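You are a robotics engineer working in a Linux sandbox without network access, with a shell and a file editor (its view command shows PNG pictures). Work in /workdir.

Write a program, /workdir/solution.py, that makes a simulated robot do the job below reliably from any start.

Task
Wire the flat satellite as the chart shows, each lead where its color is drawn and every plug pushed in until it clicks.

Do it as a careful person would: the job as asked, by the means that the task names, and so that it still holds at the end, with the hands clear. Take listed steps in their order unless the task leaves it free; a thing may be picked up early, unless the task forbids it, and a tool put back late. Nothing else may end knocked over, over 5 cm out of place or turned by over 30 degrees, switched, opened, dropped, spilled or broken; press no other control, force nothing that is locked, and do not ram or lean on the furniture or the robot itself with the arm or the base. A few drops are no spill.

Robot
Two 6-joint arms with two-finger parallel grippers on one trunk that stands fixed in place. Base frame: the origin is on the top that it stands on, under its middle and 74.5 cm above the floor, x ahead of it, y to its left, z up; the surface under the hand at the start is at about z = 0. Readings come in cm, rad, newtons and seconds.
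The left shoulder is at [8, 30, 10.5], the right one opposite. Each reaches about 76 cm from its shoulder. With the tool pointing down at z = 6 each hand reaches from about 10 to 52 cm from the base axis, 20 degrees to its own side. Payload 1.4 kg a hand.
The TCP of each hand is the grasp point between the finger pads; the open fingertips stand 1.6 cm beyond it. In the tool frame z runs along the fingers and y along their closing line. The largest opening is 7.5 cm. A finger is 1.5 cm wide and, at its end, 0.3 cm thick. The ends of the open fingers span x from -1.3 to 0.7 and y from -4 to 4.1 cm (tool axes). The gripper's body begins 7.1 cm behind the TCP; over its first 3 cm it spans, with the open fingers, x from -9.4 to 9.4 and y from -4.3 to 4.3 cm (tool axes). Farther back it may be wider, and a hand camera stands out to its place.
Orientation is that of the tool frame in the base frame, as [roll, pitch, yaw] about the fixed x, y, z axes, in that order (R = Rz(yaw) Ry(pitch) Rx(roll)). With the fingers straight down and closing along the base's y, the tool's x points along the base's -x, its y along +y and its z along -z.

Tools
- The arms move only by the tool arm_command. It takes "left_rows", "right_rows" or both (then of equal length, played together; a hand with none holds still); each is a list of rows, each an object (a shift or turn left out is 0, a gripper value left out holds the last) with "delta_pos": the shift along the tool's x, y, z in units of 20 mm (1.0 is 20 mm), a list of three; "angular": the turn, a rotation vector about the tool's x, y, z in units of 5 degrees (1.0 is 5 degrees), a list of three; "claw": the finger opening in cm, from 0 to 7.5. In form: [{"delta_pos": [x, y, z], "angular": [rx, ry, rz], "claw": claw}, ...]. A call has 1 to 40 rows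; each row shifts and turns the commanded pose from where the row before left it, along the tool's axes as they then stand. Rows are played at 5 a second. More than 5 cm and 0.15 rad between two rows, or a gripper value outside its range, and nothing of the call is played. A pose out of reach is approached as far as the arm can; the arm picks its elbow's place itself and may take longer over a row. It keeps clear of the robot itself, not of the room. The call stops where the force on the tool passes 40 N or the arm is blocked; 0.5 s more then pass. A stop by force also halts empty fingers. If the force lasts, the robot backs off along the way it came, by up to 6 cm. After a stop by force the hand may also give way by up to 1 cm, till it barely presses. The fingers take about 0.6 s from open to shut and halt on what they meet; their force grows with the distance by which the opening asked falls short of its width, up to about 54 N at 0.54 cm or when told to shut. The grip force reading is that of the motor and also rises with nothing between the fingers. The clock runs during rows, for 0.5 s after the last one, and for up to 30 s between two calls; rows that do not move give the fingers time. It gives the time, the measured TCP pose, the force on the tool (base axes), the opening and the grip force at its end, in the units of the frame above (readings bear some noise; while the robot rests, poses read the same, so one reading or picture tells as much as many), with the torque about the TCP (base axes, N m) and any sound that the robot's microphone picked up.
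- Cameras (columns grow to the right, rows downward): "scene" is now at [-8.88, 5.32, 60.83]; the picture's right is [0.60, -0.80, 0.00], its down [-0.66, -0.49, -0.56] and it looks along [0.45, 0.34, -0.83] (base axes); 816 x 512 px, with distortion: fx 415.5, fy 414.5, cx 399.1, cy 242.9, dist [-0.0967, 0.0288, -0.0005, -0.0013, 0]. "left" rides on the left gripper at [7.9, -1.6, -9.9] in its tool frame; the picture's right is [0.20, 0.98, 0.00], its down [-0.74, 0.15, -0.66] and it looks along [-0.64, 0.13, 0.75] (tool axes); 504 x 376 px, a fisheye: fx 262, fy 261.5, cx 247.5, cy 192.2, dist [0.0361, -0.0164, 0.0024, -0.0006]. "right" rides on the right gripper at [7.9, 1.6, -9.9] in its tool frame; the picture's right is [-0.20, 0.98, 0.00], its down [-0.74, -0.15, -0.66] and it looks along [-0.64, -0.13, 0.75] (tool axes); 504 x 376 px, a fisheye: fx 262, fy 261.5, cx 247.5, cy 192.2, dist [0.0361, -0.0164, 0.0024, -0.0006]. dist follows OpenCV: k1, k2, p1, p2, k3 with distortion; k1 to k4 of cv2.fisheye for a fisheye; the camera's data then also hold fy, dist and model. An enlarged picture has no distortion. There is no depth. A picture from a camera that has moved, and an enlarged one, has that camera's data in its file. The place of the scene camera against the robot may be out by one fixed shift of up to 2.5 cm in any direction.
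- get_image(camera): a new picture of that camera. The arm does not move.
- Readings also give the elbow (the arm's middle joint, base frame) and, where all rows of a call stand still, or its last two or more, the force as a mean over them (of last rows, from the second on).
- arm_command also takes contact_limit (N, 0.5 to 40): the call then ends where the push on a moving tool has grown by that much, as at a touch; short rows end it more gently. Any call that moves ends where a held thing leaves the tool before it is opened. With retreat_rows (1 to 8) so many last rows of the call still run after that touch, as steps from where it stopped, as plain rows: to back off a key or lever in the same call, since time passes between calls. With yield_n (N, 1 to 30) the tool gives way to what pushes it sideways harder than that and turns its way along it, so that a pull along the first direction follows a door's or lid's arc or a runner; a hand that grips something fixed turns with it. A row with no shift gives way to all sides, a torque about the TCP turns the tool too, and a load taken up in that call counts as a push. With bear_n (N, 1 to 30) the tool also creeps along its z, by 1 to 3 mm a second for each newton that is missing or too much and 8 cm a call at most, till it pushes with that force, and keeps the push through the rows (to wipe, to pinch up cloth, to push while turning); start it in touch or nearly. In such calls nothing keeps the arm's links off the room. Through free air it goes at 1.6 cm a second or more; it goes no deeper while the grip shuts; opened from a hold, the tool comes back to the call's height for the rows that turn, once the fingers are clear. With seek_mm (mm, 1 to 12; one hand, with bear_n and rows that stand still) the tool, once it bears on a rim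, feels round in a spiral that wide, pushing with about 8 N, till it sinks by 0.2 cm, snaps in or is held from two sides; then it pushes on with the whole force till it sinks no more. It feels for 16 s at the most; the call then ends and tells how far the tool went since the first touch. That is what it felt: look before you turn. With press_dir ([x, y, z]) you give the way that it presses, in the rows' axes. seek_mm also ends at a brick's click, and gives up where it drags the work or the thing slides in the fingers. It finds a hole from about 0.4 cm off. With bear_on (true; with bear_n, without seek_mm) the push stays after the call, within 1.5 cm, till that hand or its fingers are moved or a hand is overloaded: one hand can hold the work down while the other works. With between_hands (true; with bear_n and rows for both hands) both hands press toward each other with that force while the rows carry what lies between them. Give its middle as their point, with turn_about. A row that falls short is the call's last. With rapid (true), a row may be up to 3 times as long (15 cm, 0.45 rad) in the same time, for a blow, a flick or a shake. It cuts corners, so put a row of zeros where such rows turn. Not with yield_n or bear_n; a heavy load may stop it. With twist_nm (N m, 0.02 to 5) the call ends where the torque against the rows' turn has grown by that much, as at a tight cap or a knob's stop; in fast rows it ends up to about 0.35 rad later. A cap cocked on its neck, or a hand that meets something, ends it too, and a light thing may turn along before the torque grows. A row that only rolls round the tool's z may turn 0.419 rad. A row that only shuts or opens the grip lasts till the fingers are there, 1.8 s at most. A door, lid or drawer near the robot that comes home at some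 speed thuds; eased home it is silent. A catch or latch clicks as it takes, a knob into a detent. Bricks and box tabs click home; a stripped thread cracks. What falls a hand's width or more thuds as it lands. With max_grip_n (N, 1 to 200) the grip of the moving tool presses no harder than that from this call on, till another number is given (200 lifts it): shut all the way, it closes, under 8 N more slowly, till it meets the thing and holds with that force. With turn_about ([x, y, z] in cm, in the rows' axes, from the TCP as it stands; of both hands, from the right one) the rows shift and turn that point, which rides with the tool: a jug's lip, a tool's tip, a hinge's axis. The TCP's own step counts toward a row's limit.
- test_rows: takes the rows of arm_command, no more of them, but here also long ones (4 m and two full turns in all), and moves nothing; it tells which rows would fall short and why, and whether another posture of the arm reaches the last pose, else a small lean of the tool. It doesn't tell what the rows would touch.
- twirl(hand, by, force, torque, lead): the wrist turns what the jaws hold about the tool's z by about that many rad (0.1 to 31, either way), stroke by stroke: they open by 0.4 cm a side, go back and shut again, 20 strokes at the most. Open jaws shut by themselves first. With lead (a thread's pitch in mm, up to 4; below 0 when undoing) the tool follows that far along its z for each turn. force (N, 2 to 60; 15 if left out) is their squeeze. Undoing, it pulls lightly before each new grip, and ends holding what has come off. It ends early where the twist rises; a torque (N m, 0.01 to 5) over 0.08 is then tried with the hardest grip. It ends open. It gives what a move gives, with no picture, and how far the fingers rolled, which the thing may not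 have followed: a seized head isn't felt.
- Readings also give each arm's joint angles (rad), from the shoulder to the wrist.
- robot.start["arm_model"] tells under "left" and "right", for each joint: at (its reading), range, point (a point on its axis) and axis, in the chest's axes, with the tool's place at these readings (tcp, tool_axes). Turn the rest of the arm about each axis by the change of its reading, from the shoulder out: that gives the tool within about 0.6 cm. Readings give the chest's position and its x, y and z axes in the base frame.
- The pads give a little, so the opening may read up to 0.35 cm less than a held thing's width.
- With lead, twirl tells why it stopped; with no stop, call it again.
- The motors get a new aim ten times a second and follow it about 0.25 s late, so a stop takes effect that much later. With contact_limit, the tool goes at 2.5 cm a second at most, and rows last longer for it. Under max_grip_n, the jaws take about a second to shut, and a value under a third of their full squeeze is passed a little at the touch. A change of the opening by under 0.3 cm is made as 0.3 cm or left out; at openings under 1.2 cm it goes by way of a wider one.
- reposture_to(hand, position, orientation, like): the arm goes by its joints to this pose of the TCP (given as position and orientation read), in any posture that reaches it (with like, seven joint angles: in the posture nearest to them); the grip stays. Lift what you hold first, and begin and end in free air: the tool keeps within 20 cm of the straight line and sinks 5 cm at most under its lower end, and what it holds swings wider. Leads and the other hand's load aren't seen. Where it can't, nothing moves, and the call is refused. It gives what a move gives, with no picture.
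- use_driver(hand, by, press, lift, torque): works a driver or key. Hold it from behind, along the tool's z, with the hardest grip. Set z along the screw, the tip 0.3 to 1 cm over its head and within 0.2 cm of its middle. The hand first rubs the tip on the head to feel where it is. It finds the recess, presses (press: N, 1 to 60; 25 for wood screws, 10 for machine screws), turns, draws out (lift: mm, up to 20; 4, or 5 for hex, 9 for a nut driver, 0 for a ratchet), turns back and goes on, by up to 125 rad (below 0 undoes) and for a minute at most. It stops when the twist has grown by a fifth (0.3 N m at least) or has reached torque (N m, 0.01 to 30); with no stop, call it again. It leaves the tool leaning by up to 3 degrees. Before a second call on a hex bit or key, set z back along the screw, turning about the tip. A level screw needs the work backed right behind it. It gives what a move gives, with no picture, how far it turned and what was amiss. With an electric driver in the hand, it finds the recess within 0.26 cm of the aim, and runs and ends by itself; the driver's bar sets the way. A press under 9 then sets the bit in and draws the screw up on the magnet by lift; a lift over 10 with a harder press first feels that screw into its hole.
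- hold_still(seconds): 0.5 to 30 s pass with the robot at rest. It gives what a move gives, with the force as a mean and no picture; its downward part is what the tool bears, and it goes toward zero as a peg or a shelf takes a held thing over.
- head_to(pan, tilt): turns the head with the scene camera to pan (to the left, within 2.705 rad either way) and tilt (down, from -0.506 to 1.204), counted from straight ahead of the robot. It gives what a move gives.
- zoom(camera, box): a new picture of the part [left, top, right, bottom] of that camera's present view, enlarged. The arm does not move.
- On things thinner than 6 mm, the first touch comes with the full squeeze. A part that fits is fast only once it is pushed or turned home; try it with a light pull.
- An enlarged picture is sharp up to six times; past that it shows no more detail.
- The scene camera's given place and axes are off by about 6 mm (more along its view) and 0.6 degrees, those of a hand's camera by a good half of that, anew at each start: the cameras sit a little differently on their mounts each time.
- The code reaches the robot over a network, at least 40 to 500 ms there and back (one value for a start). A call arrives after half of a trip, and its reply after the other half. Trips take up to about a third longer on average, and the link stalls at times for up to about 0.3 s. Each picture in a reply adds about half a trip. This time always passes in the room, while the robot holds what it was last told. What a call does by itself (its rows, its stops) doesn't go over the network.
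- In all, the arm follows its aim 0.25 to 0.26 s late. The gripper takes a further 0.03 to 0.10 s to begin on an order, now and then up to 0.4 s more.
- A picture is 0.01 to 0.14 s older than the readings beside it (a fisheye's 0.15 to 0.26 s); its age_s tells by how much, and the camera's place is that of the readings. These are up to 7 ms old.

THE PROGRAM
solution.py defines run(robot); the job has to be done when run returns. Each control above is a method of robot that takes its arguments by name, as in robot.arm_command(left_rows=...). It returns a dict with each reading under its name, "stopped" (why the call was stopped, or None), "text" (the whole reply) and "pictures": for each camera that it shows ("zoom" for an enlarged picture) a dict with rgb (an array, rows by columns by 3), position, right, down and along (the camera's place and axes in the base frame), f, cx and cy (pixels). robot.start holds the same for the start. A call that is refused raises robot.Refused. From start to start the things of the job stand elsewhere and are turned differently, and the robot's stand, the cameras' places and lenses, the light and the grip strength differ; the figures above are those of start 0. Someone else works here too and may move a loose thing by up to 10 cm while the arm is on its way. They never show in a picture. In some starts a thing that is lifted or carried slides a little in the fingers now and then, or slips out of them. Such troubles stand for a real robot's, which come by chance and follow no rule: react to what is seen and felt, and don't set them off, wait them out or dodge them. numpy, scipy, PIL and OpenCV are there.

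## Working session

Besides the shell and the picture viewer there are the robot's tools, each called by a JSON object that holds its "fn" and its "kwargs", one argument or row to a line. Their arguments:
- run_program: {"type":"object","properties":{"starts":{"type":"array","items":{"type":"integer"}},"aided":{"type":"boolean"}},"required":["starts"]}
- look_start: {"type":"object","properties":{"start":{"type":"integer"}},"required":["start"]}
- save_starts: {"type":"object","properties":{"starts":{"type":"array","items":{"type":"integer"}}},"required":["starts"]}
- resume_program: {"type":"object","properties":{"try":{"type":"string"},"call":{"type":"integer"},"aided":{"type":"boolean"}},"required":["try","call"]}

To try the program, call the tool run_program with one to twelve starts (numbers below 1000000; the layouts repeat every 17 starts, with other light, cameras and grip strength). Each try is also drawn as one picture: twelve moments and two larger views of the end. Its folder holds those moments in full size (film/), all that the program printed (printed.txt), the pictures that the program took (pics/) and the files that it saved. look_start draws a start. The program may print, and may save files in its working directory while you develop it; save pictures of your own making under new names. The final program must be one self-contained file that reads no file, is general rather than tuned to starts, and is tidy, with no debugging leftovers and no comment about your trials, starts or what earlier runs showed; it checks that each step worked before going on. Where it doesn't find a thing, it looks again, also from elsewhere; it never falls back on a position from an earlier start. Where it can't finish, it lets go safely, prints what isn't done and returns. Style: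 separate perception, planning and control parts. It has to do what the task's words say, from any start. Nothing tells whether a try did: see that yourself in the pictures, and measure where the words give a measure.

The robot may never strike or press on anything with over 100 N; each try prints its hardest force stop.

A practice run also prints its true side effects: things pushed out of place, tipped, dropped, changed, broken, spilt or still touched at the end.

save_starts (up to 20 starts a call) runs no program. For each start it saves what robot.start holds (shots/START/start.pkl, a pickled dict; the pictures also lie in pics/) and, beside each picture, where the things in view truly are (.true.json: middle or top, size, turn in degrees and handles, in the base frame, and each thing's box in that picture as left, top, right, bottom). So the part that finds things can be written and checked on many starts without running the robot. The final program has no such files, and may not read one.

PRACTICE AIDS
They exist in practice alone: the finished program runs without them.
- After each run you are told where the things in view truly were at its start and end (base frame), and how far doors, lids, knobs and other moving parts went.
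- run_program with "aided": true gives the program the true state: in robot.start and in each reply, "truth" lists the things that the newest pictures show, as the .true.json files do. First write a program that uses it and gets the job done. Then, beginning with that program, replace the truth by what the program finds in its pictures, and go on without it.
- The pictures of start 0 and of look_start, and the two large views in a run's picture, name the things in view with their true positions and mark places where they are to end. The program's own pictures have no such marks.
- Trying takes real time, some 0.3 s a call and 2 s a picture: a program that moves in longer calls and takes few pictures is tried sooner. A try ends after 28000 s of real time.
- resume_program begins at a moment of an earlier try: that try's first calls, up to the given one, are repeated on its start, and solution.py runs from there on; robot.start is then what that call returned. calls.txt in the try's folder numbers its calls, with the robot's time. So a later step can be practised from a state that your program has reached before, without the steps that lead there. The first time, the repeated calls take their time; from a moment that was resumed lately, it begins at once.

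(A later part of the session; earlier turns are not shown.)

```bash
cd /workdir && cat src/c_planning.py
```

```text
# ======================================================================================================
# Planning
# ======================================================================================================

OPEN, PICK_OPENING, PLUG_OPENING = 7.5, 3.2, 1.4
PINCH = np.array([-0.4, 0.0, 0.9])  # the middle of the grip, in the tool frame
WORK_LEAN = 0.31  # the hand leans by this much when the plug in it is upright
LEAD_REACH = 25.0  # how far one plug of a lead may be taken from the other
TIPPING_WALLS = [(np.array([x, y, 0.0]), yaw) for x, y, yaw in (
    (-3.0, 18.2, np.pi / 2), (8.4, 18.2, np.pi / 2), (-3.0, -17.0, -np.pi / 2), (8.4, -13.0, -np.pi / 2),
    (-5.0, 12.0, np.pi), (-5.0, -12.0, np.pi), (2.4, -15.3, 0.0))]


def box_distance(points, low, high):
    beyond = np.maximum(np.subtract(low, points), np.subtract(points, high))
    return np.linalg.norm(np.maximum(beyond, 0), axis=-1) + np.minimum(beyond.max(-1), 0)


def rod_distance(points, a, b):
    along = np.subtract(b, a)
    share = np.clip((points - a) @ along / (along @ along), 0, 1)
    return np.linalg.norm(points - a - np.multiply.outer(share, along), axis=-1)


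class Room:
    """What stands on the table: the board, the chart, the robot's columns and the plugs already in."""

    def __init__(self, board):
        self.board, self.chart_aside, self.seated = board, 0.0, {}

    def chart_distance(self, points):
        local = chart_pose(self.board, self.chart_aside).inv() @ points
        return box_distance(local, [0, -CHART_HALF_WIDTH, -20], [CHART_HEIGHT / np.cos(CHART_LEAN), CHART_HALF_WIDTH, 0.5])

    def box_distance(self, points):
        local = self.board.inv() @ points
        return np.min([box_distance(local, [x0, y0, -LID_Z], [x1, y1, 0]) for x0, x1, y0, y1 in BOXES.values()], axis=0)

    def stalks(self, height):
        """Foot and top of each seated plug with the first piece of its cable."""
        return [self.board @ [socket_point(name), socket_point(name, height)] for name in self.seated]

    def distance(self, points):
        """From these points to the nearest hard thing."""
        rods = [([0, 0, 0], [0, 0, 60], 3.3), ([0, 0, -4], [0, 0, -1], 6.3), ([6, 30, 0], [6, 30, 12], 4.6), ([6, -30, 0], [6, -30, 12], 4.6)]
        rods += [(foot, top, BODY_R) for foot, top in self.stalks(3.0)]
        return min(self.chart_distance(points).min(), self.box_distance(points).min(),
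                   *(rod_distance(points, a, b).min() - radius for a, b, radius in rods))

    def crowding(self, points):
        """How much these points get among the cables that rise from the seated plugs."""
        return sum(max(0.0, 1 - rod_distance(points, foot, top).min() / 4.0) for foot, top in self.stalks(9.0))

    def resting_point(self, eye, ray):
        """Where on this line of sight the middle of a lying plug would be; None if no plug can lie there."""
        if ray[2] > -0.2:
            return None
        high, low = (eye + ray * (z + BODY_R - eye[2]) / ray[2] for z in (LID_Z, 0))
        if self.box_distance(high) < BODY_R + 0.01:
            return high
        in_range = -8 < low[0] < 62 and -36 < low[1] < 78
        return low if in_range and self.chart_distance(np.linspace(eye, low, 40)).min() > -1 else None

    def anchor(self, color):
        """Top of this lead's plug that is already in, if one is."""
        return next((self.board @ socket_point(name, 3.6) for name, seated in self.seated.items() if seated == color), None)


def hand_points(kin, opening):
    """Points all over the fingers, the body, the wrist and the camera of a hand, in the tool frame."""
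    fingers = [(x, side * (opening / 2 + out), z)
               for z, back, thick in ((1.6, -0.5, 0.3), (0.3, -1.6, 0.55), (-1, -2.7, 0.8), (-2.5, -5, 1.2), (-4, -7.5, 1.6), (-5.3, -9.7, 2))
               for x in np.linspace(back, 0.6, 2 + int(-back / 1.3)) for side in (-1, 1) for out in (0, thick)]
    body = itertools.product(np.linspace(-9.4, 0.6, 6), np.linspace(-4.3, 4.3, 5), (-7.1, -10.1))
    wrist = itertools.product((-7.9, -0.9), (-3, 3), (-13, -16, -19, -22, -25))
    camera = itertools.product((6.8, 8.7, 10.4), 1.6 * kin.sign + np.array([-1.9, 0, 1.9]), (-9.4, -11, -12.8))
    return np.array([*fingers, *body, *wrist, *camera])


def clearance(kin, room, joints, points):
    """Room around these points of the hand, with the arm at these joints; negative where it can't stand so."""
    if kin.margin(joints) < 0.05:
        return -1.0
    points = kin.pose(joints) @ points
    other_arm = 24 + points[:, 1].min() if kin.base[1] > 0 else 36 + points[:, 1].min()
    return min(room.distance(points), other_arm, rod_distance(points, *kin.upper_arm(joints)).min() - 3.6)


def leaning(yaw, lean, side=0.0):
    """Tool axes for fingers that point down and, by the lean, along the yaw; the camera is on the other side."""
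    return Rz(yaw) @ Ry(-lean) @ Rx(side) @ DOWN


def near_joints(kin, pose):
    """Joints that put the tool at this place, leaning outward as little as the arm needs; None if none do."""
    across = np.cross(unit([*(pose.p[:2] - kin.base), 0]), UP)
    for lean in np.arange(0, 1.0, 0.04):
        joints = kin.joints(Pose(pose.p, rotv(lean * across) @ pose.R))
        joints[5] = np.clip(joints[5], *(kin.range[5] + kin.offsets[5] + [0.09, -0.09]))
        if kin.margin(joints) > 0.08:
            return joints
    return None


def plan_route(kin, room, start, goal, opening, anchor=None):
    """Joints to pass through from the start to the goal: up, across and down, with as much room as needed."""
    points, best = hand_points(kin, opening), (-np.inf, None)

    def rise(joints, height):
        pose = kin.pose(joints)
        steps = [near_joints(kin, pose.moved(lift * UP)) for lift in np.linspace(0, height - pose.p[2], 4)[1:] if lift > 0.2]
        return [joints] + [step for step in steps if step is not None]

    for height in (13.0, 17.0, 21.0):
        up, down = rise(start, height), rise(goal, height)[::-1]
        a, b = up[-1], down[0]
        for via in ([], [np.r_[a[0], b[1:]]], [np.r_[b[0], a[1:]]]):
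            legs = [a, *via, b]
            samples = np.concatenate([np.linspace(p, q, 8) for p, q in zip(legs, legs[1:])])
            gap = min(clearance(kin, room, joints, points) for joints in samples)
            if anchor is not None:
                gap = min(gap, LEAD_REACH + 6 - max(np.linalg.norm(kin.pose(joints).p - anchor) for joints in samples))
            if gap > 2.0:
                return up[1:] + via + down
            if gap > best[0]:
                best = (gap, up[1:] + via + down)
    return best[1] if best[0] > 0 else None


def plan_lookout(kin, room, point, height=17.0, back=11.0, turn=0.0):
    """Joints from which the hand camera sees this point; None if there are none."""
    azimuth, out = heading(point[:2] - kin.base), np.linalg.norm(point[:2] - kin.base)
    for radius in sorted(np.arange(15.0, 52.0), key=lambda radius: abs(radius - out + back))[:14]:
        place = np.r_[kin.base + radius * np.array([np.cos(azimuth), np.sin(azimuth)]), height]
        joints = near_joints(kin, Pose(place, leaning(azimuth + turn, 0.1)))
        if joints is not None and clearance(kin, room, joints, hand_points(kin, OPEN)) > 2.5:
            return joints
    return None


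class Grasp:
    """A way to take a lying plug. It is `direct` if the plug can then be tipped upright and plugged in."""

    def __init__(self, plug, forward, lean, turn, side):
        self.plug, self.style, self.direct = plug, (forward, lean, turn, side), forward and lean < 0.2
        self.cost = 10 * (not self.direct) + 3 * abs(lean + 0.2 * forward) + 4 * abs(turn) + 5 * abs(side)

    def tool(self):
        forward, lean, turn, side = self.style
        R = leaning(heading(self.plug.R[:, 2]) + np.pi * forward + turn, lean, side)
        pose = Pose(self.plug @ [0, 0, -0.75 * forward] - R @ PINCH, R)
        lowest = min((pose @ finger_corners(PLUG_OPENING, k))[:, 2].min() for k in (-1, 1))
        return pose.moved((self.plug.p[2] - BODY_R - lowest) * UP)

    def hover(self, kin):
        """Joints from which the hand camera has a close look at the plug."""
        return near_joints(kin, self.tool() @ Pose([0, 0, -4.5]))

    def fits(self, kin, room):
        points, hover = hand_points(kin, PICK_OPENING), self.hover(kin)
        return (hover is not None and clearance(kin, room, kin.joints(self.tool()), points) > 0.15
                and clearance(kin, room, hover, points) > 0.5)


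def plan_grasp(kin, room, plug):
    """The best way for this arm to take the plug; None if there is none."""
    styles = itertools.product((True, False), (-0.5, -0.35, -0.2, -0.1, 0, 0.15, 0.3, 0.45, 0.6), (0, -0.17, 0.17, -0.33, 0.33), (0, -0.18, 0.18))
    for grasp in sorted((Grasp(plug, *style) for style in styles), key=lambda grasp: grasp.cost):
        if kin.margin(kin.joints(grasp.tool())) > 0.07 and grasp.fits(kin, room):
            return grasp
    return None


def plan_laying(kin, worker, room, held, start, others, anchor):
    """Tool pose in which this arm lays its plug down where the working arm can take it directly; None if there is none.
    `held` is the plug's pose in the tool frame, `start` the place where it lay."""
    spots = [room.board @ [x, y, BODY_R - LID_Z] for x in np.arange(-14, 20, 3.0) for y in np.arange(-34, 37, 3.0)]
    spots = [spot for spot in spots if room.distance(spot[None]) > 4.5 and all(np.linalg.norm(spot - other.p) > 5 for other in others)
             and (anchor is None or np.linalg.norm(spot - anchor) < LEAD_REACH - 3)]

    def cost(plug):
        inward = heading(worker.base - plug.p[:2])
        yaw = heading(plug.R[:, 2])
        return (np.linalg.norm(plug.p - start.p) / 10 + 0.6 * abs(wrap(yaw - heading(start.R[:, 2]))) + 1.2 * abs(wrap(yaw - inward))
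                + abs(np.linalg.norm(plug.p[:2] - worker.base) - 28) / 8)

    axis = held.R[:, 2]
    forward, points = axis[0] > 0, hand_points(kin, PICK_OPENING)
    level = np.arctan2(-axis[2], axis[0]) if forward else np.arctan2(axis[2], -axis[0])
    for plug in sorted((plug_pose(spot, yaw) for spot in spots for yaw in np.arange(0, 2 * np.pi, 0.3)), key=cost):
        taking = worker.joints(Grasp(plug, True, 0, 0, 0).tool())
        if abs(taking[5]) > 1.5 or clearance(worker, room, taking, hand_points(worker, PICK_OPENING)) < 1.5:
            continue
        for tilt in (0, 0.2, -0.2, 0.4, -0.4):
            R = leaning(heading(plug.R[:, 2]) + np.pi * forward, level + tilt)
            pose = Pose(plug.p - R @ held.p, R)
            low = min((pose @ points)[:, 2].min(), (pose @ held @ np.outer([-2, 2], UP))[:, 2].min() - 0.5)
            pose = pose.moved((0.2 - low) * UP)
            if clearance(kin, room, kin.joints(pose), points) > 1.0 and near_joints(kin, pose.moved(4 * UP)) is not None:
                return pose
    return None


def plug_angle(held):
    """Angle from the fingers to the held plug's pin, toward the camera's side."""
    return np.arctan2(held.R[0, 2], held.R[2, 2])


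class Tipping:
    """The plug, held lightly, turns about the grip while its pin rests against the side of a box and the hand arcs over it."""
    DEPTH = 1.25

    def __init__(self, board, wall, held):
        point, yaw = wall
        self.wall, self.angle = board @ Pose(point, Rz(yaw)), plug_angle(held)
        self.length = np.clip((held @ [0, 0, PIN_END] - PINCH) @ held.R[:, 2], 2.6, 3.6)
        self.pinch = held @ [0, 0, PIN_END - self.length]
        self.first_lean = np.clip(self.angle - 1.0, WORK_LEAN, 0.62)

    def tool(self, share, gap=0.0):
        """Tool pose when this share of the turn is made, at a gap from the wall."""
        slant = (self.angle - self.first_lean) * (1 - share)
        out = max(self.length * np.sin(slant) + PIN_R * np.cos(slant), (self.length - 1) * np.sin(slant) + BODY_R * np.cos(slant))
        up = self.length * np.cos(slant) - self.DEPTH - PIN_R * np.sin(slant)
        R = self.wall.R @ leaning(0, self.first_lean + (WORK_LEAN - self.first_lean) * share)
        return Pose(self.wall @ [out + gap, 0, up] - R @ self.pinch, R)


def plan_tipping(kin, room, held, near, anchor):
    """The wall at which the held plug is best tipped upright; None if there is none."""
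    points, choices = hand_points(kin, PLUG_OPENING), []
    for wall in TIPPING_WALLS:
        tipping = Tipping(room.board, wall, held)
        poses = [tipping.tool(0, 1.0).moved(3 * UP), tipping.tool(0, 1.0), tipping.tool(1)]
        if (min(clearance(kin, room, kin.joints(pose), points) for pose in poses) > -0.2
                and (anchor is None or np.linalg.norm(poses[0].p - anchor) < LEAD_REACH + 3)):
            choices.append((np.linalg.norm(poses[0].p - near) / 15 + 2 * sum(room.crowding(pose @ points) for pose in poses[1:]), wall))
    return min(choices, key=lambda choice: choice[0])[1] if choices else None


def over_socket(board, socket, held, yaw, height):
    """Tool pose that holds the plug upright, its tip at this height over the socket."""
    return board @ Pose(socket_point(socket, height + PIN_END), leaning(yaw, 0)) @ held.inv()


def plan_insertions(kin, room, held, socket):
    """The yaws against the board at which the held plug can be put into the socket, best first."""
    points, choices = hand_points(kin, PICK_OPENING), []
    sight = np.linspace([7.9, 1.6 * kin.sign, -9.9], [0, 0, 3], 10)
    for yaw in np.arange(-np.pi, np.pi, np.pi / 18):
        poses = [over_socket(room.board, socket, held, yaw, height) for height in (2.0, -1.0)]
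        joints = [kin.joints(pose) for pose in poses]
        if min(kin.margin(q) for q in joints) > 0.12 and min(clearance(kin, room, q, points) for q in joints) > 0.3:
            crowding = 2 * room.crowding(poses[0] @ sight) + room.crowding(poses[1] @ points)
            choices.append((crowding + 0.5 * joints[1][5] ** 2 + 0.3 * yaw ** 2, yaw))
    return [yaw for _, yaw in sorted(choices)]
```

```bash
cd /workdir && cat src/d_control.py && cat src/z_debug.py
```

```text
# ======================================================================================================
# Control
# ======================================================================================================

FULL_GRIP, LIGHT_GRIP = 200, 4


class Setback(Exception):
    """A step did not work."""


class Link:
    """The robot with its latest readings."""

    def __init__(self, robot):
        self.robot, self.readings = robot, dict(robot.start)

    def call(self, control, **arguments):
        try:
            reply = getattr(self.robot, control)(**arguments)
        except self.robot.Refused as refusal:
            raise Setback(f'{control} was refused: {refusal}') from None
        self.readings.update(reply)
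        return reply

    def picture(self, camera):
        return View(self.call('get_image', camera=camera)['pictures'][camera])

    def zoom(self, camera, view, point, half_height):
        """Enlarged picture round a point, for a camera that stands as in the view."""
        half = half_height * view.size / view.size[1]
        middle = np.clip(view.project(point), half, view.size - half)
        box = [int(round(edge)) for edge in (*(middle - half), *(middle + half))]
        return View(self.call('zoom', camera=camera, box=box)['pictures']['zoom'])


class Head:
    """The scene camera."""

    def __init__(self, link):
        self.link, self.shift = link, np.zeros(3)

    def true(self, view):
        return view.at(view.pose.moved(self.shift))

    def look_at(self, point):
        sight = point - np.array([-8.0, 3.0, 60.0])
        tilt = np.arctan2(-sight[2], np.linalg.norm(sight[:2]))
        self.link.call('head_to', pan=float(heading(sight)), tilt=float(min(tilt, 1.2)))
        return self.true(self.link.picture('scene'))

    def zoom(self, view, point, half_height):
        return self.true(self.link.zoom('scene', view, point, half_height))


class Arm:
    """One arm with its hand and camera. Poses and joints are the true ones, as far as they are known."""
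    CREEP = np.array([0.02, 0.012, 0.02, 0.02, 0.03, 0.035])  # more than each joint's play from friction

    def __init__(self, link, side):
        self.link, self.side = link, side
        self.kin = Kinematics(link.readings['arm_model'][side], np.array(link.readings['chest position']))
        self.aim = self.kin.joints(self.read_pose())
        self.camera = View(link.readings['pictures'][side]).within(self.read_pose())
        self.mount, self.sights = np.zeros(3), []

    def reading(self, name):
        return self.link.readings[f'{self.side}_{name}']

    def read_pose(self):
        return Pose(self.reading('position'), Rotation.from_euler('xyz', self.reading('orientation')).as_matrix())

    def joints(self):
        joints = self.kin.joints(self.read_pose())
        return np.where(np.isnan(joints), np.array(self.reading('joint angles'))[Kinematics.JOINTS], joints) + self.kin.offsets

    def tool(self):
        return self.kin.pose(self.joints())

    def lag(self):
        """How far the command leads the joints."""
        return self.aim + self.kin.offsets - self.joints()

    def holds_plug(self):
        return 1.1 < self.reading('width') < 1.65

    def in_tool(self, view):
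        return view.within(self.read_pose() @ Pose(self.mount))

    def picture(self):
        """A picture from the hand, in the tool frame."""
        return self.in_tool(self.link.picture(self.side))

    def close_up(self):
        """An enlarged picture of the fingertips, in the tool frame."""
        return self.in_tool(self.link.zoom(self.side, self.camera, np.array([0, 0, 2.0]), 70))

    def command(self, rows, **options):
        reply = self.link.call('arm_command', **{f'{self.side}_rows': rows}, **options)
        if reply['stopped']:
            self.aim = self.joints() - self.kin.offsets
            raise Setback(f"the {self.side} arm stopped: {reply['stopped']}")
        return reply.get('heard') or ''

    def move(self, path, step=3.5, opening=None):
        """Commands the joints through the path, easing in and out, by about `step` cm a row; gives what was heard."""
        if not np.isfinite(path).all():
            raise Setback('a pose is out of reach')
        corners = [self.aim, *(joints - self.kin.offsets for joints in path)]
        fine = np.concatenate([np.linspace(a, b, 6, endpoint=False) for a, b in zip(corners, corners[1:])] + [corners[-1:]])
        poses = [self.kin.pose(joints) for joints in fine]
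        way = np.cumsum([0] + [max(np.divide(a.apart(b), (step, min(0.06 * step, 0.125)))) + 1e-9 for a, b in zip(poses, poses[1:])])
        count = int(np.ceil(way[-1] + 1.0))
        strides = np.minimum(1, 0.5 * np.minimum(np.arange(count) + 1, count - np.arange(count)))
        marks = np.r_[0, np.cumsum(strides) * way[-1] / strides.sum(), way[-1]]
        stops = np.array([np.interp(marks, way, angles) for angles in fine.T]).T
        poses, rows, heard = [self.kin.pose(joints) for joints in stops], [], ''
        for a, b in zip(poses, poses[1:]):
            change = a.inv() @ b
            rows.append({'delta_pos': (change.p / 2).tolist(), 'angular': (np.degrees(rvec(change.R)) / 5).tolist()})
        if opening is not None:
            rows[0]['claw'] = opening
        for first in range(0, len(rows), 40):
            heard += self.command(rows[first:first + 40])
            self.aim = stops[min(first + 40, len(rows))]
        note('move', self)
        return heard

    def shift(self, by, step=1.5):
        """Shifts the commanded pose; gives what was heard."""
        pose = self.kin.pose(self.aim + self.kin.offsets)
        return self.move([self.kin.joints(pose.moved(share * np.asarray(by))) for share in (0.5, 1)], step)

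    def steer(self, pose, tolerance, tries=3, step=1.5):
        """Brings the tool to the pose by its readings; gives the distance that is left."""
        for _ in range(tries):
            self.move([self.kin.joints(pose) + np.clip(self.lag(), -0.09, 0.09)], step)
            left = self.tool().apart(pose)[0]
            if left < tolerance:
                break
        return left

    def creep(self, pose, lead):
        """Comes down on the pose with every joint moving one way, so that friction holds each back by the same
        amount each time; `lead` makes up for that."""
        joints = self.kin.joints(pose)
        above = self.kin.joints(pose.moved(0.8 * UP)) - joints
        ways = np.where([0, 1, 1, 1, 0, 0], np.sign(above), -1)
        self.move([joints + lead + above + ways * self.CREEP, joints + lead], step=0.5)
        return joints - self.joints()

    def grip(self, force):
        self.command([{'claw': 0.0}] * 5, max_grip_n=force)

    def open(self, opening):
        self.command([{'claw': opening}] * 3, max_grip_n=FULL_GRIP)


# ---------------------------------------------------------------- development logging
import pickle, time, traceback, os
np.set_printoptions(precision=2, suppress=True, linewidth=250)
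DBG = {'calls': 0, 'link': None, 'truth': [], 'moves': [], 'job': None, 't0': time.time()}
RESUME = None
STOP_AFTER = None
class Done(Exception): pass
def _pack(o):
    if isinstance(o, Link): return ('@link',)
    if type(o).__name__ in globals() and isinstance(globals()[type(o).__name__], type) and hasattr(o, '__dict__'): return ('@obj', type(o).__name__, _pack(o.__dict__))
    if isinstance(o, dict): return {k: _pack(v) for k, v in o.items()}
    if isinstance(o, (list, tuple)): return type(o)(_pack(v) for v in o)
    return o
def _unpack(o, link):
    if isinstance(o, tuple) and o and isinstance(o[0], str) and o[0] == '@link': return link
    if isinstance(o, tuple) and o and isinstance(o[0], str) and o[0] == '@obj':
        x = object.__new__(globals()[o[1]]); x.__dict__.update(_unpack(o[2], link)); return x
    if isinstance(o, dict): return {k: _unpack(v, link) for k, v in o.items()}
    if isinstance(o, (list, tuple)): return type(o)(_unpack(v, link) for v in o)
    return o
def _true(color, near):
    ts = [t for t in DBG['truth'] if t['name'] == color + ' plug']
    return min(ts, key=lambda t: np.linalg.norm(np.array(t['centre']) - near)) if ts else None
def _ts(color, near):
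    t = _true(color, near)
    return f" TRUE {t['centre']} yaw {t['yaw']-90:.0f} tilt {t['tilt']}" if t else ''
def note(kind, *a):
    t = f"{DBG['link'].readings['time_s']:.0f}s #{DBG['calls']}"
    if kind == 'move':
        arm = a[0]; DBG['moves'].append((arm.side, arm.aim.copy(), arm.joints() - arm.kin.offsets)); return
    if kind == 'begin':
        pickle.dump((_pack(a[2]), DBG['calls'], {k: v for k, v in DBG['link'].readings.items() if k != 'pictures'}), open(f"ck{DBG['calls']}.pkl", 'wb')); pickle.dump(DBG['moves'], open('moves.pkl', 'wb'))
        print(t, '=========', a[0], a[1], 'real %.0f' % (time.time() - DBG['t0']), flush=True)
        if STOP_AFTER is not None and len(a[2].room.seated) >= STOP_AFTER: raise Done
    elif kind == 'sight':
        arm, board, spots = a; B = board and arm.tool() @ board; G = DBG['job'].room.board
        print(t, 'sight', spots, *((B @ (G.inv() @ arm.tool().p) - arm.tool().p, np.degrees(rvec(B.R @ G.R.T))) if B else ()))
    elif kind in ('hand sees', 'head sees'):
        print(t, kind, a[0], *[f"{p.p} yaw {np.degrees(heading(p.R[:, 2])):.0f} s{s:.2f}" + _ts(a[0], p.p) + ';' for p, s in a[1]], '' if a[1] else [x['centre'] for x in DBG['truth'] if x['name'] == a[0] + ' plug'])
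    elif kind == 'down': print(t, 'down err', a[0].tool().p - a[1].p, 'held', a[2], 'F', a[0].reading('force'))
    elif kind == 'held':
        W = a[3].tool() @ a[1]
        print(t, 'held', a[1].p, 'th %.1f' % np.degrees(plug_angle(a[1])), a[2], 'w', a[3].reading('width'), 'at', W.p, 'tilt %.0f' % np.degrees(np.arccos(-W.R[2, 2])) + _ts(a[0], W.p))
    elif kind == 'tip': print(t, ' tip err', a[0].tool().p - a[1].p, 'lag', np.degrees(a[0].lag()).round(1), 'w', a[0].reading('width'))
    elif kind == 'push': print(t, ' push', a[0], 'F', a[1], a[2])
    elif kind in ('before push', 'missed'):
        if 'truth' in DBG['link'].readings: a[2].close_up()
        print(t, kind, _ts(a[0], a[2].tool().p))
    else: print(t, kind, *a)
_call = Link.call
def _logged(self, control, **arguments):
    DBG['calls'] += 1; DBG['link'] = self
    reply = _call(self, control, **arguments)
    if reply.get('truth'): DBG['truth'] = reply['truth']
    if reply.get('heard') and 'snap' not in reply['heard']: print('   heard', reply['heard'])
    extra = [l for l in reply['text'].split('\n') if control == 'arm_command' and not l.startswith(('left_', 'right_', 'chest', 'head', 'time_s', 'heard')) and 'joints allow' not in l]
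    if extra: print('   #%d' % DBG['calls'], extra)
    return reply
Link.call = _logged
_init = Job.__init__
def _job(self, robot):
    _init(self, robot); DBG['job'] = self; DBG['link'] = self.link
Job.__init__ = _job
_run = run
def run(robot):
    try:
        if RESUME:
            link = Link(robot); state, DBG['calls'], old = pickle.load(open(RESUME, 'rb')); link.readings = {**old, **link.readings}
            job = DBG['job'] = _unpack(state, link); DBG['link'] = link; job.wire()
        else: _run(robot)
    except Done: pass
    except Exception: traceback.print_exc(); print(traceback.format_exc())
    print('END seated', len(DBG['job'].room.seated), 'real %.0f' % (time.time() - DBG['t0']))
```

```bash
cd /workdir && cat src/e_job.py
```

```text
# ======================================================================================================
# The job
# ======================================================================================================

PARKED = {'left': np.array([-1.5, -0.1, 1.5, 1.45, 1.57, 0.0]), 'right': np.array([0.0, -0.1, 1.4, 1.4, 1.57, 0.0])}


class Job:
    """The left arm does the wiring; the right one only hands over leads that lie beyond its reach."""

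    def __init__(self, robot):
        self.link = Link(robot)
        self.head, self.left, self.right = Head(self.link), Arm(self.link, 'left'), Arm(self.link, 'right')
        self.room = self.map = self.wiring = None
        self.loose = {color: [] for color in HUES}

    # -------------------------------------------------------------------------------------- getting ready

    def prepare(self):
        for arm in (self.left, self.right):
            self.find_mount(arm, arm.camera)
        for arm in (self.right, self.left):
            arm.move([arm.joints() - [0, 0.2, 0, 0, 0, 0], PARKED[arm.side]], opening=OPEN)
        self.survey_board()
        self.survey_chart()
        seen = self.room.board.p
        self.calibrate(self.left, [(4, 12), (2, 0), (3, -10)])
        self.head.shift += self.room.board.p - seen
        self.loose = {color: [plug.moved(self.room.board.p - seen) for plug in plugs] for color, plugs in self.loose.items()}

    def find_mount(self, arm, view):
        """Finds the fingers in the hand camera's picture, and so how the camera sits."""
        shift, found = find_fingers(view, arm.reading('width'))
        note('mount', arm.side, shift, found)
        if found > 0.5:
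            arm.mount = arm.mount + shift
        return found > 0.5

    def survey_board(self):
        for point in ([33, 19, 0], [25, 25, 0], [35, 0, 0], [35, 40, 0]):
            view = self.head.look_at(np.array(point))
            rough, match = find_board(view)
            if match > 0.55:
                close = self.head.zoom(view, rough @ [4, 0, 0], 85)
                board, rings = fit_rings(close, rough)
                note('board', match, rings, board and board.p)
                if rings >= 8:
                    self.map = BoardMap(close, board)
                    self.head.shift[2] = LID_Z - board.p[2]
                    self.room = Room(Pose([*board.p[:2], LID_Z], Rz(heading(board.R[:, 0]))))
                    self.first_view = self.head.true(view)
                    return
        raise Setback('the boxes were not found')

    def survey_chart(self):
        for aside, half in ((0, 130), (-10, 170), (10, 170), (0, 250)):
            middle = chart_pose(self.room.board, aside) @ [14, 0, 0]
            chart = read_chart(self.head.zoom(self.head.look_at(middle), middle, half), self.room.board)
            note('chart', chart)
            if chart:
                self.wiring, self.room.chart_aside = chart
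                for color in HUES:
                    self.remember(color, find_loose_plugs(self.first_view, color, self.room))
                return
        raise Setback('the chart could not be read')

    def calibrate(self, arm, spots):
        """Looks at the board from above these spots on it, to learn the arm's joint offsets."""
        for (x, y), turn in zip(spots * 2, (-0.6, 0.0, 0.6, 0.0, 0.4, -0.3)):
            joints = plan_lookout(arm.kin, self.room, self.room.board @ [x, y, 0], height=13.0, back=1.0, turn=turn)
            if joints is not None and len(arm.sights) < 3:
                self.travel(arm, joints, OPEN)
                self.sight_board(arm, reach=4.5)
        if len(arm.sights) < 2:
            raise Setback(f'the {arm.side} hand could not make out the board')

    def sight_board(self, arm, reach):
        """The board's pose in the tool frame as the hand sees it now, or None; each sight refines the arm's offsets."""
        board, spots = self.map.locate(arm.picture(), arm.tool().inv() @ self.room.board, reach)
        note('sight', arm, board, spots)
        if spots < 10:
            return None
        joints = arm.joints() - arm.kin.offsets
        if all(np.abs(joints - other).max() > 0.08 for other, _ in arm.sights):
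            arm.sights.append((joints, board.inv()))
            arm.kin.offsets, self.room.board = fit_arm(arm.kin, arm.sights, self.room.board, 1.5 if arm is self.left else 0.01)
            note('offsets', np.degrees(arm.kin.offsets), self.room.board.p)
        return board

    # --------------------------------------------------------------------------------------- getting about

    def travel(self, arm, goal, opening, anchor=None):
        """Takes the hand to these joints, over and round what stands on the table."""
        if goal is None:
            raise Setback('a pose is out of reach')
        carrying = opening == PLUG_OPENING
        route = plan_route(arm.kin, self.room, arm.joints(), goal, opening, anchor)
        if route is None:
            raise Setback('there is no free way')
        arm.move(route, step=2.6 if carrying else 3.8, opening=None if carrying else opening)
        if carrying and not arm.holds_plug():
            raise Setback('the plug slipped out of the fingers')

    def park(self, arm):
        if np.abs(arm.joints() - PARKED[arm.side]).max() > 0.15:
            self.travel(arm, PARKED[arm.side], OPEN)

    # ---------------------------------------------------------------------------------------- finding plugs

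    def remember(self, color, found):
        if found:
            self.loose[color] = [plug for plug, score in found if score > 0.55 * found[0][1]][:2]
        return found and self.loose[color]

    def plugs_from_hand(self, arm, color):
        view, tool = arm.picture(), arm.tool()
        found = find_loose_plugs(view.at(tool @ view.pose), color, self.room, finger_test(view, arm.reading('width')))
        note('hand sees', color, found, arm)
        return found

    def expected_place(self, color):
        """Where a loose plug of this lead is likely to lie."""
        anchor, known = self.room.anchor(color), self.loose[color]
        place = known[0].p if known else self.room.board @ [-8, 28 * np.sign(SOCKETS[self.wiring[color][0]][1]), -3]
        if anchor is not None:
            place = anchor + (place - anchor) * min(1.0, 20 / np.linalg.norm(place - anchor))
        return np.r_[place[:2], BODY_R]

    def lookouts(self, color):
        """What is seen of this lead's loose plugs from one place after another, starting with the likeliest."""
        arm, place = self.left, self.expected_place(color)

        def from_hand(point):
            joints = plan_lookout(arm.kin, self.room, point)
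            if joints is None:
                return []
            self.travel(arm, joints, OPEN)
            return self.plugs_from_hand(arm, color)

        def from_head(point, half):
            self.park(arm)
            found = find_loose_plugs(self.head.zoom(self.head.look_at(point), point, half), color, self.room)
            note('head sees', color, found)
            return found

        if np.linalg.norm(place[:2] - arm.kin.base) < 48:
            yield from_hand(place)
        yield from_head(place, 110)
        for point in ([25, -8, 0], [30, 20, 0], [25, 50, 0]):
            yield from_head(np.array(point, float), 170)
        for azimuth in (1.2, 0.6, 0.0, -0.6, -1.2):
            yield from_hand(np.r_[arm.kin.base + 24 * np.array([np.cos(azimuth), np.sin(azimuth)]), 0])

    def choose_grasp(self, plugs):
        """The arm and the grasp for the handiest of these plugs; None if none can be taken."""
        for arm in (self.left, self.right):
            grasps = [grasp for grasp in (plan_grasp(arm.kin, self.room, plug) for plug in plugs) if grasp]
            if grasps:
                return arm, min(grasps, key=lambda grasp: grasp.cost)
        return None

    def find(self, color):
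        for found in self.lookouts(color):
            choice = found and self.choose_grasp(self.remember(color, found))
            if choice:
                return choice
        raise Setback(f'no {color} plug was found where it can be taken')

    # ---------------------------------------------------------------------------------------------- picking

    def close_in(self, arm, grasp, color):
        """Hovers over the plug till the hand camera has it plainly in the place where it was expected."""
        for _ in range(4):
            self.travel_near(arm, grasp.hover(arm.kin))
            plugs = self.remember(color, self.plugs_from_hand(arm, color))
            if not plugs:
                break
            plug, before = min(plugs, key=lambda plug: np.linalg.norm(plug.p - grasp.plug.p)), grasp
            grasp = Grasp(plug, *before.style)
            if not (grasp.direct and grasp.fits(arm.kin, self.room)):
                grasp = plan_grasp(arm.kin, self.room, plug)
            if grasp is None:
                break
            distance, angle = grasp.tool().apart(before.tool())
            if distance < 1.8 and angle < 0.35:
                return grasp
        raise Setback(f'the {color} plug is not where it was seen')

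    def travel_near(self, arm, goal):
        distance, angle = arm.tool().apart(arm.kin.pose(goal))
        if distance < 4 and angle < 0.6:
            arm.move([goal], opening=OPEN)
        else:
            self.travel(arm, goal, OPEN)

    def pick(self, arm, grasp):
        """Takes the plug and lifts it; gives its pose in the tool frame."""
        pose = grasp.tool()
        arm.move([arm.kin.joints(pose @ Pose([0, 0, -2.6]))], opening=PICK_OPENING)
        arm.steer(pose @ Pose([0, 0, -1.7]), 0.25)
        arm.steer(pose.moved(-0.25 * UP), 0.45, tries=2, step=0.8)
        held = arm.tool().inv() @ grasp.plug
        note('down', arm, pose, held.p)
        arm.grip(FULL_GRIP)
        if arm.holds_plug():
            arm.move([grasp.hover(arm.kin)], step=1.5)
        if not arm.holds_plug():
            raise Setback('the fingers missed the plug')
        return held

    def lay_down(self, arm, held, color):
        """Lays the held plug where the left arm can take it well."""
        others = [plug for other, plugs in self.loose.items() if other != color for plug in plugs]
        anchor = self.room.anchor(color)
        pose = plan_laying(arm.kin, self.left.kin, self.room, held, arm.tool() @ held, others, anchor)
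        if pose is None:
            raise Setback('there is no place to lay the plug')
        note('lay', pose.p)
        above = near_joints(arm.kin, pose.moved(4 * UP))
        self.travel(arm, above, PLUG_OPENING, anchor)
        arm.steer(pose, 0.4, tries=2)
        arm.open(PICK_OPENING)
        arm.move([above])
        self.loose[color] = [pose @ held]

    # ------------------------------------------------------------------------------------------ plugging in

    def see_held(self, color, angles):
        """The held plug's pose in the tool frame."""
        if not self.left.holds_plug():
            raise Setback('the plug slipped out of the fingers')
        held, found = find_held_plug(self.left.close_up(), color, self.left.reading('width'), angles)
        note('held', color, held, found, self.left)
        if found[0] < 0.45:
            raise Setback('the plug is not plain to see in the fingers')
        return held

    def tip_upright(self, held, color):
        """Turns the plug in the fingers till it points nearly as they do; gives its pose in the tool frame."""
        arm, anchor = self.left, self.room.anchor(color)
        wall = plan_tipping(arm.kin, self.room, held, arm.tool().p, anchor)
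        if wall is None:
            raise Setback('no box is free to tip the plug against')
        self.travel(arm, near_joints(arm.kin, Tipping(self.room.board, wall, held).tool(0, 1.2).moved(3.5 * UP)), PLUG_OPENING, anchor)
        held, deeper = self.see_held(color, (0.6, 2.1)), 0.0
        for _ in range(4):
            tipping = Tipping(self.room.board, wall, held)
            arm.move([arm.kin.joints(tipping.tool(0, 1.0).moved(2 * UP))])
            arm.steer(tipping.tool(0, 0.8), 0.3)
            arm.grip(LIGHT_GRIP)
            steps = int(np.ceil((tipping.angle - tipping.first_lean) / 0.3))
            for share in np.linspace(0, 1, steps + 1)[:-1]:
                arm.steer(tipping.tool(share, -deeper), 0.35, tries=2, step=0.6)
                note('tip', arm, tipping.tool(share, -deeper), color)
            arm.steer(tipping.tool(1, -deeper), 0.15, tries=4, step=0.6)
            note('tip', arm, tipping.tool(1, -deeper), color)
            arm.move([arm.kin.joints(tipping.tool(1, 0.6))], step=0.8)
            arm.grip(FULL_GRIP)
            arm.move([near_joints(arm.kin, tipping.tool(1, 1.2).moved(3.5 * UP))])
            held = self.see_held(color, (-0.5, tipping.angle + 0.3))
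            if plug_angle(held) < WORK_LEAN + 0.17:
                return held
            deeper += min(0.4, 1.5 * (plug_angle(held) - WORK_LEAN))
        raise Setback('the plug did not turn upright')

    def sight_socket(self, held, color):
        """The board's pose as the arm has it here, and the held plug's pose in the tool frame."""
        board = self.sight_board(self.left, reach=1.5)
        if board is None:
            raise Setback('the lids are not plain to see')
        return self.left.tool() @ board, self.see_held(color, plug_angle(held) + np.array([-0.3, 0.3]))

    def aim_at(self, socket, board, held, yaw, height, lead):
        """Brings the plug's tip right over the socket by the arm's readings; gives the lead that this took."""
        arm, pose = self.left, over_socket(board, socket, held, yaw, height)
        for gain in (1.0, 0.7, 0.6, 0.5, 0.5):
            lead = lead + gain * arm.creep(pose, lead)
            miss = board.inv() @ arm.tool() @ held @ [0, 0, PIN_END] - socket_point(socket, height)
            note('aim', miss)
            if np.linalg.norm(miss[:2]) < 0.09 and abs(miss[2]) < 0.3:
                break
        return lead

    def push(self, socket, board, held):
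        """Pushes the plug straight down; tells whether it clicked."""
        arm = self.left
        for _ in range(12):
            heard = arm.shift(-0.55 * board.R[:, 2], step=0.25)
            tip = board.inv() @ arm.tool() @ held @ [0, 0, PIN_END] - socket_point(socket)
            note('push', tip, arm.reading('force'), heard, arm)
            if 'snap' in heard or 'click' in heard:
                return True
            if arm.reading('force')[2] > (32 if tip[2] < -0.35 else 15) or np.linalg.norm(tip[:2]) > 0.6:
                break
        return False

    def insert(self, held, color, socket):
        arm, anchor = self.left, self.room.anchor(color)
        yaws = plan_insertions(arm.kin, self.room, held, socket)
        if not yaws:
            raise Setback(f'the hand cannot get at {socket}')
        yaw, lead = yaws[0], np.zeros(6)
        self.travel(arm, arm.kin.joints(over_socket(self.room.board, socket, held, yaw, 2.0)), PLUG_OPENING, anchor)
        for _ in range(4):
            board, held = self.sight_socket(held, color)
            lead = lead + arm.creep(over_socket(board, socket, held, yaw, 0.6), lead)
            board, held = self.sight_socket(held, color)
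            lead = self.aim_at(socket, board, held, yaw, 0.3, lead)
            note('before push', color, socket, arm)
            if self.push(socket, board, held):
                self.room.seated[socket] = color
                self.let_go()
                return
            note('missed', color, socket, arm)
            arm.move([arm.kin.joints(over_socket(board, socket, held, yaw, 1.5))], step=1.0)
        raise Setback(f'the {color} plug did not click into {socket}')

    def let_go(self):
        """Eases the push, opens the fingers and draws them off the cable."""
        arm = self.left
        arm.move([arm.joints()], step=1.0)
        arm.open(PICK_OPENING)
        pose = arm.tool()
        back = unit([*pose.R[:2, 0], 0])
        path = [near_joints(arm.kin, pose.moved(out * back + up * UP)) for out, up in ((1, 2.5), (3, 6))]
        arm.move([joints for joints in path if joints is not None], step=2.0)

    def connect(self, color, socket):
        """Finds a loose plug of this color and plugs it in."""
        for _ in range(4):
            arm, grasp = self.find(color)
            note('grasp', arm.side, grasp.style, grasp.plug.p)
            if arm is self.right:
                self.park(self.left)
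                if not arm.sights:
                    self.calibrate(arm, [(0, -14), (-3, -10), (6, -12)])
            grasp = self.close_in(arm, grasp, color)
            held = self.pick(arm, grasp)
            self.loose[color] = [plug for plug in self.loose[color] if plug is not grasp.plug] or self.loose[color]
            if arm is self.left and grasp.direct:
                return self.insert(self.tip_upright(held, color), color, socket)
            self.lay_down(arm, held, color)
            self.park(self.right)
        raise Setback(f'the {color} plug does not come to lie well')

    def recover(self):
        """Sets down what a hand holds, and lifts the hands."""
        for arm in (self.right, self.left):
            try:
                if arm.reading('width') < 2.5:
                    arm.open(PICK_OPENING)
                pose = arm.tool()
                if pose.p[2] < 10:
                    arm.move([near_joints(arm.kin, pose.moved(4 * UP))])
                self.park(self.right)
            except Setback as setback:
                print(setback)

    def wire(self):
        order = sorted(self.wiring, key=lambda color: abs(sum(SOCKETS[name][1] for name in self.wiring[color])))
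        for color in order:
            for socket in self.wiring[color]:
                for _ in range(4):
                    if socket in self.room.seated:
                        break
                    try:
                        note('begin', color, socket, self)
                        self.connect(color, socket)
                        print(f'{color} plug clicked into {socket}')
                    except Setback as setback:
                        print(f'{color} plug for {socket}: {setback}')
                        self.recover()
        self.park(self.left)


def run(robot):
    job = Job(robot)
    try:
        job.prepare()
        job.wire()
    except Setback as setback:
        print(f'Not done: {setback}')
```

```bash
cd /workdir && ls runs | tail -8; grep -n "no free way" -B12 runs/016_start1/printed.txt | head -60; grep -v "push\|aim\|sight\|offsets" runs/016_start8/printed.txt | head -120
```

```text
015_start1
015_start11
015_start4
015_start7
016_start1
016_start10
016_start4
016_start8
28-75s #49 held [-0.1   0.06  1.9 ] th 17.3 [1.   0.37 1.  ] w 1.36 at [46.98 24.71  7.07] tilt 0 TRUE [45.0, 25.0, 7.0] yaw -191 tilt 1
29-78s #50 aim [0.01 0.05 0.05]
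30-78s #50 before push  TRUE [45.1, 25.0, 6.2] yaw -190 tilt 1
31-80s #52  push [-0.03  0.02 -0.01] F [0.4, 1.1, 2.8] 
32-81s #53  push [-0.01  0.02 -0.23] F [2.5, 1.1, 6.0] 
33-83s #54  push [-0.02  0.04 -0.41] F [3.6, 0.1, 9.0] 
34-84s #55  push [-0.01  0.01 -0.51] F [3.3, 0.9, 10.2] 
35-86s #56  push [-0.03  0.03 -0.56] F [2.5, 0.2, 12.3] 
36-88s #57  push [-0.01 -0.02 -0.92] F [-1.3, 1.2, 10.1] snap
37-yellow plug clicked into POWER B
38-92s #60 ========= yellow RADIO POWER real 183
39-95s #62 hand sees yellow [42.26 39.51  0.64] yaw 172 s0.43 TRUE [40.0, 39.6, 1.4] yaw -215 tilt 62; 
40:yellow plug for RADIO POWER: there is no free way
41-95s #62 ========= yellow RADIO POWER real 187
42-96s #64 hand sees yellow [42.51 39.42  0.61] yaw 177 s0.43 TRUE [40.0, 39.6, 1.4] yaw -215 tilt 62; 
43:yellow plug for RADIO POWER: there is no free way
44-96s #64 ========= yellow RADIO POWER real 190
45-98s #66 hand sees yellow [42.02 39.34  0.93] yaw 168 s0.45 TRUE [40.0, 39.6, 1.4] yaw -215 tilt 62; 
46:yellow plug for RADIO POWER: there is no free way
47-98s #66 ========= yellow RADIO POWER real 193
48-99s #68 hand sees yellow [41.92 39.33  0.98] yaw 169 s0.43 TRUE [40.0, 39.6, 1.4] yaw -215 tilt 62; 
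49:yellow plug for RADIO POWER: there is no free way
50-99s #68 ========= blue RADIO LINK real 195
51:blue plug for RADIO LINK: there is no free way
52-99s #68 ========= blue RADIO LINK real 195
53:blue plug for RADIO LINK: there is no free way
54-99s #68 ========= blue RADIO LINK real 195
55:blue plug for RADIO LINK: there is no free way
56-99s #68 ========= blue RADIO LINK real 195
57:blue plug for RADIO LINK: there is no free way
58-99s #68 ========= blue COMPUTER LINK real 195
59:blue plug for COMPUTER LINK: there is no free way
60-99s #68 ========= blue COMPUTER LINK real 195
61:blue plug for COMPUTER LINK: there is no free way
62-99s #68 ========= blue COMPUTER LINK real 196
63:blue plug for COMPUTER LINK: there is no free way
64-99s #68 ========= blue COMPUTER LINK real 196
65:blue plug for COMPUTER LINK: there is no free way
0s #0 mount left [-0.37  0.05 -0.17] 1.0
0s #0 mount right [-0.37 -0.42  0.49] 0.9760017230668763
8s #5 board 0.8583807945251465 10 [34.2  17.69  5.37]
11s #8 chart ({'red': ['POWER BAT', 'BATTERY OUT'], 'orange': ['POWER A', 'COMPUTER POWER'], 'yellow': ['POWER B', 'RADIO POWER'], 'green': ['COMPUTER SUN', 'SENSOR OUT'], 'blue': ['RADIO LINK', 'COMPUTER LINK']}, np.float64(3.8999999999999986))
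23s #14 ========= yellow POWER B real 34
27s #16 hand sees yellow [21.6  58.71  0.54] yaw 178 s0.42 TRUE [21.2, 57.6, 0.8] yaw -186 tilt 90; 
27s #16 grasp left (True, -0.2, 0, 0) [21.6  58.71  0.54]
31s #18 hand sees yellow [21.37 58.12  0.83] yaw 173 s0.59 TRUE [21.2, 57.6, 0.8] yaw -186 tilt 90; [21.81 62.34  1.04] yaw 174 s0.57 TRUE [21.7, 61.8, 0.8] yaw -186 tilt 90; 
38s #22 down err [0.17 0.11 0.45] held [ 0.43 -0.15  1.48] F [0.6, 0.1, 6.7]
47s #26 held [ 0.74 -0.03  1.06] th 84.4 [1.   0.63 0.8 ] w 1.36 at [30.89 40.71  7.39] tilt 62 TRUE [30.5, 40.5, 7.5] yaw -88 tilt 60
54s #30  tip err [ 0.21  0.1  -0.1 ] lag [0.3 0.1 0.2 0.4 0.7 0.2] w 1.46
57s #32  tip err [-0.22  0.28 -0.07] lag [ 0.1 -0.8 -0.4  1.  -2.3 -0.4] w 1.46
60s #34  tip err [-0.1   0.21  0.12] lag [ 0.5 -0.3 -0.6  0.8 -3.6 -0.1] w 1.46
62s #35  tip err [-0.04  0.11  0.  ] lag [ 0.6 -0.1 -0.9  1.2 -3.8  0.2] w 1.46
67s #39  tip err [ 0.13 -0.24  0.12] lag [-0.2  0.1  0.5 -0.4 -0.6 -0.1] w 1.46
72s #43 held [-0.12 -0.06  1.72] th 11.6 [1.   0.49 1.  ] w 1.36 at [30.7  39.47  7.91] tilt 6 TRUE [30.3, 39.2, 7.9] yaw -79 tilt 4
77s #46 held [-0.09  0.04  1.63] th 10.9 [1.   0.47 1.  ] w 1.36 at [45.29 25.49  8.66] tilt 1 TRUE [45.0, 25.4, 8.6] yaw -167 tilt 0
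81s #49 held [-0.04  0.02  1.59] th 11.1 [1.   0.35 0.84] w 1.36 at [45.29 25.09  7.07] tilt 0 TRUE [45.1, 25.0, 7.0] yaw -168 tilt 1
yellow plug clicked into POWER B
106s #62 ========= yellow RADIO POWER real 205
109s #64 hand sees yellow [42.1  42.19  0.95] yaw 150 s0.41 TRUE [41.6, 41.6, 1.4] yaw -264 tilt 63; 
109s #64 grasp left (True, -0.1, 0, 0) [42.1  42.19  0.95]
113s #66 hand sees yellow [41.73 41.95  1.37] yaw 141 s0.47 TRUE [41.6, 41.6, 1.4] yaw -264 tilt 63; 
120s #70 down err [0.18 0.17 0.46] held [ 0.33 -0.27  1.4 ] F [4.4, 1.7, 5.6]
130s #74 held [ 0.35 -0.04  1.48] th 67.1 [1.   0.75 0.8 ] w 1.36 at [30.9  41.01  7.03] tilt 49 TRUE [30.6, 40.6, 7.1] yaw -155 tilt 43
138s #79  tip err [ 0.04 -0.04 -0.02] lag [ 0.1 -0.7  0.5  0.5  0.5  0.2] w 1.44
141s #81  tip err [-0.19  0.34 -0.02] lag [ 0.6 -0.8 -0.5  1.4 -1.8 -0. ] w 1.46
144s #83  tip err [-0.07  0.27  0.16] lag [ 0.8 -0.6 -0.4  1.6 -4.1  0.4] w 1.46
   #84 ['stopped in row 4 (left hand): the held thing left the tool; the commanded pose is now the measured one']
yellow plug for RADIO POWER: the left arm stopped: stopped in row 4 (left hand): the held thing left the tool; the commanded pose is now the measured one
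150s #86 ========= yellow RADIO POWER real 281
154s #88 hand sees yellow [32.7  40.47  1.16] yaw -159 s0.43 TRUE [32.5, 40.1, 1.1] yaw -192 tilt 70; 
154s #88 grasp left (True, -0.2, 0, 0) [32.7  40.47  1.16]
156s #90 hand sees yellow [32.52 40.4   1.28] yaw -159 s0.46 TRUE [32.5, 40.1, 1.1] yaw -192 tilt 70; 
163s #94 down err [0.08 0.01 0.19] held [0.38 0.02 1.22] F [4.0, 1.6, 7.5]
171s #98 held [ 0.2  -0.03  1.36] th 68.5 [0.93 0.74 0.8 ] w 1.36 at [31.23 41.16  7.06] tilt 51 TRUE [30.9, 40.7, 7.1] yaw -144 tilt 47
178s #102  tip err [-0.02  0.08 -0.19] lag [0.2 0.1 0.1 0.5 0.6 0.4] w 1.44
181s #104  tip err [-0.07  0.33 -0.  ] lag [ 0.5 -0.8 -0.5  1.6 -1.9 -0.1] w 1.46
184s #106  tip err [-0.05  0.31  0.21] lag [ 0.8 -0.4 -0.3  1.6 -4.2  0.5] w 1.46
187s #108  tip err [0.06 0.03 0.1 ] lag [ 0.7 -0.5  0.2  1.3 -5.2  0.3] w 1.46
193s #112 held [-0.56  0.05  2.19] th 43.8 [0.85 0.59 0.57] w 1.36 at [30.66 40.08  7.33] tilt 26 TRUE [30.4, 39.2, 7.8] yaw -145 tilt 13
201s #117  tip err [ 0.15  0.52 -0.11] lag [ 1.  -0.2  0.2  1.7 -1.6  0.7] w 1.44
   #119 ['stopped in row 4 (left hand): the held thing left the tool; the commanded pose is now the measured one']
yellow plug for RADIO POWER: the left arm stopped: stopped in row 4 (left hand): the held thing left the tool; the commanded pose is now the measured one
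208s #121 ========= yellow RADIO POWER real 391
211s #123 hand sees yellow [36.44 41.11  0.91] yaw -143 s0.33 TRUE [36.2, 40.8, 0.9] yaw -180 tilt 83; 
211s #123 grasp left (True, -0.2, 0, 0) [36.44 41.11  0.91]
214s #125 hand sees yellow [36.27 41.02  1.03] yaw -142 s0.60 TRUE [36.2, 40.8, 0.9] yaw -180 tilt 83; 
221s #129 down err [0.14 0.03 0.16] held [0.44 0.06 1.2 ] F [1.9, 1.2, 3.7]
229s #133 held [ 0.46 -0.01  1.3 ] th 72.6 [0.97 0.64 0.8 ] w 1.36 at [30.9  41.22  6.98] tilt 53 TRUE [30.5, 40.9, 7.1] yaw -166 tilt 49
236s #137  tip err [ 0.22  0.1  -0.2 ] lag [ 0.4 -0.2  0.4  0.4  0.3  0.4] w 1.44
239s #139  tip err [-0.17  0.28 -0.02] lag [ 0.3 -0.5 -0.5  1.5 -2.2 -0.2] w 1.44
242s #141  tip err [-0.09  0.25  0.12] lag [ 0.8 -0.7 -0.1  1.2 -3.9  0.3] w 1.46
244s #142  tip err [-0.04  0.25  0.06] lag [ 0.9 -0.6 -0.1  1.2 -4.5  0.5] w 1.46
250s #146  tip err [ 0.06 -0.39  0.04] lag [ 0.4  0.4 -0.2  0.9 -2.8  0.2] w 1.44
255s #150 held [-0.27 -0.04  1.73] th 19.2 [1.   0.62 1.  ] w 1.36 at [30.73 39.77  7.82] tilt 2 TRUE [30.4, 39.4, 7.8] yaw -167 tilt 3
260s #153 held [-0.26  0.05  1.66] th 18.5 [1.   0.43 0.88] w 1.36 at [45.38 15.91  8.64] tilt 1 TRUE [45.1, 15.8, 8.6] yaw -266 tilt 1
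264s #156 held [-0.24  0.03  1.62] th 18.3 [1.   0.32 1.  ] w 1.36 at [45.35 15.49  7.13] tilt 1 TRUE [45.1, 15.3, 7.1] yaw -267 tilt 1
yellow plug clicked into RADIO POWER
286s #168 ========= blue RADIO LINK real 543
END seated 2 real 543
```

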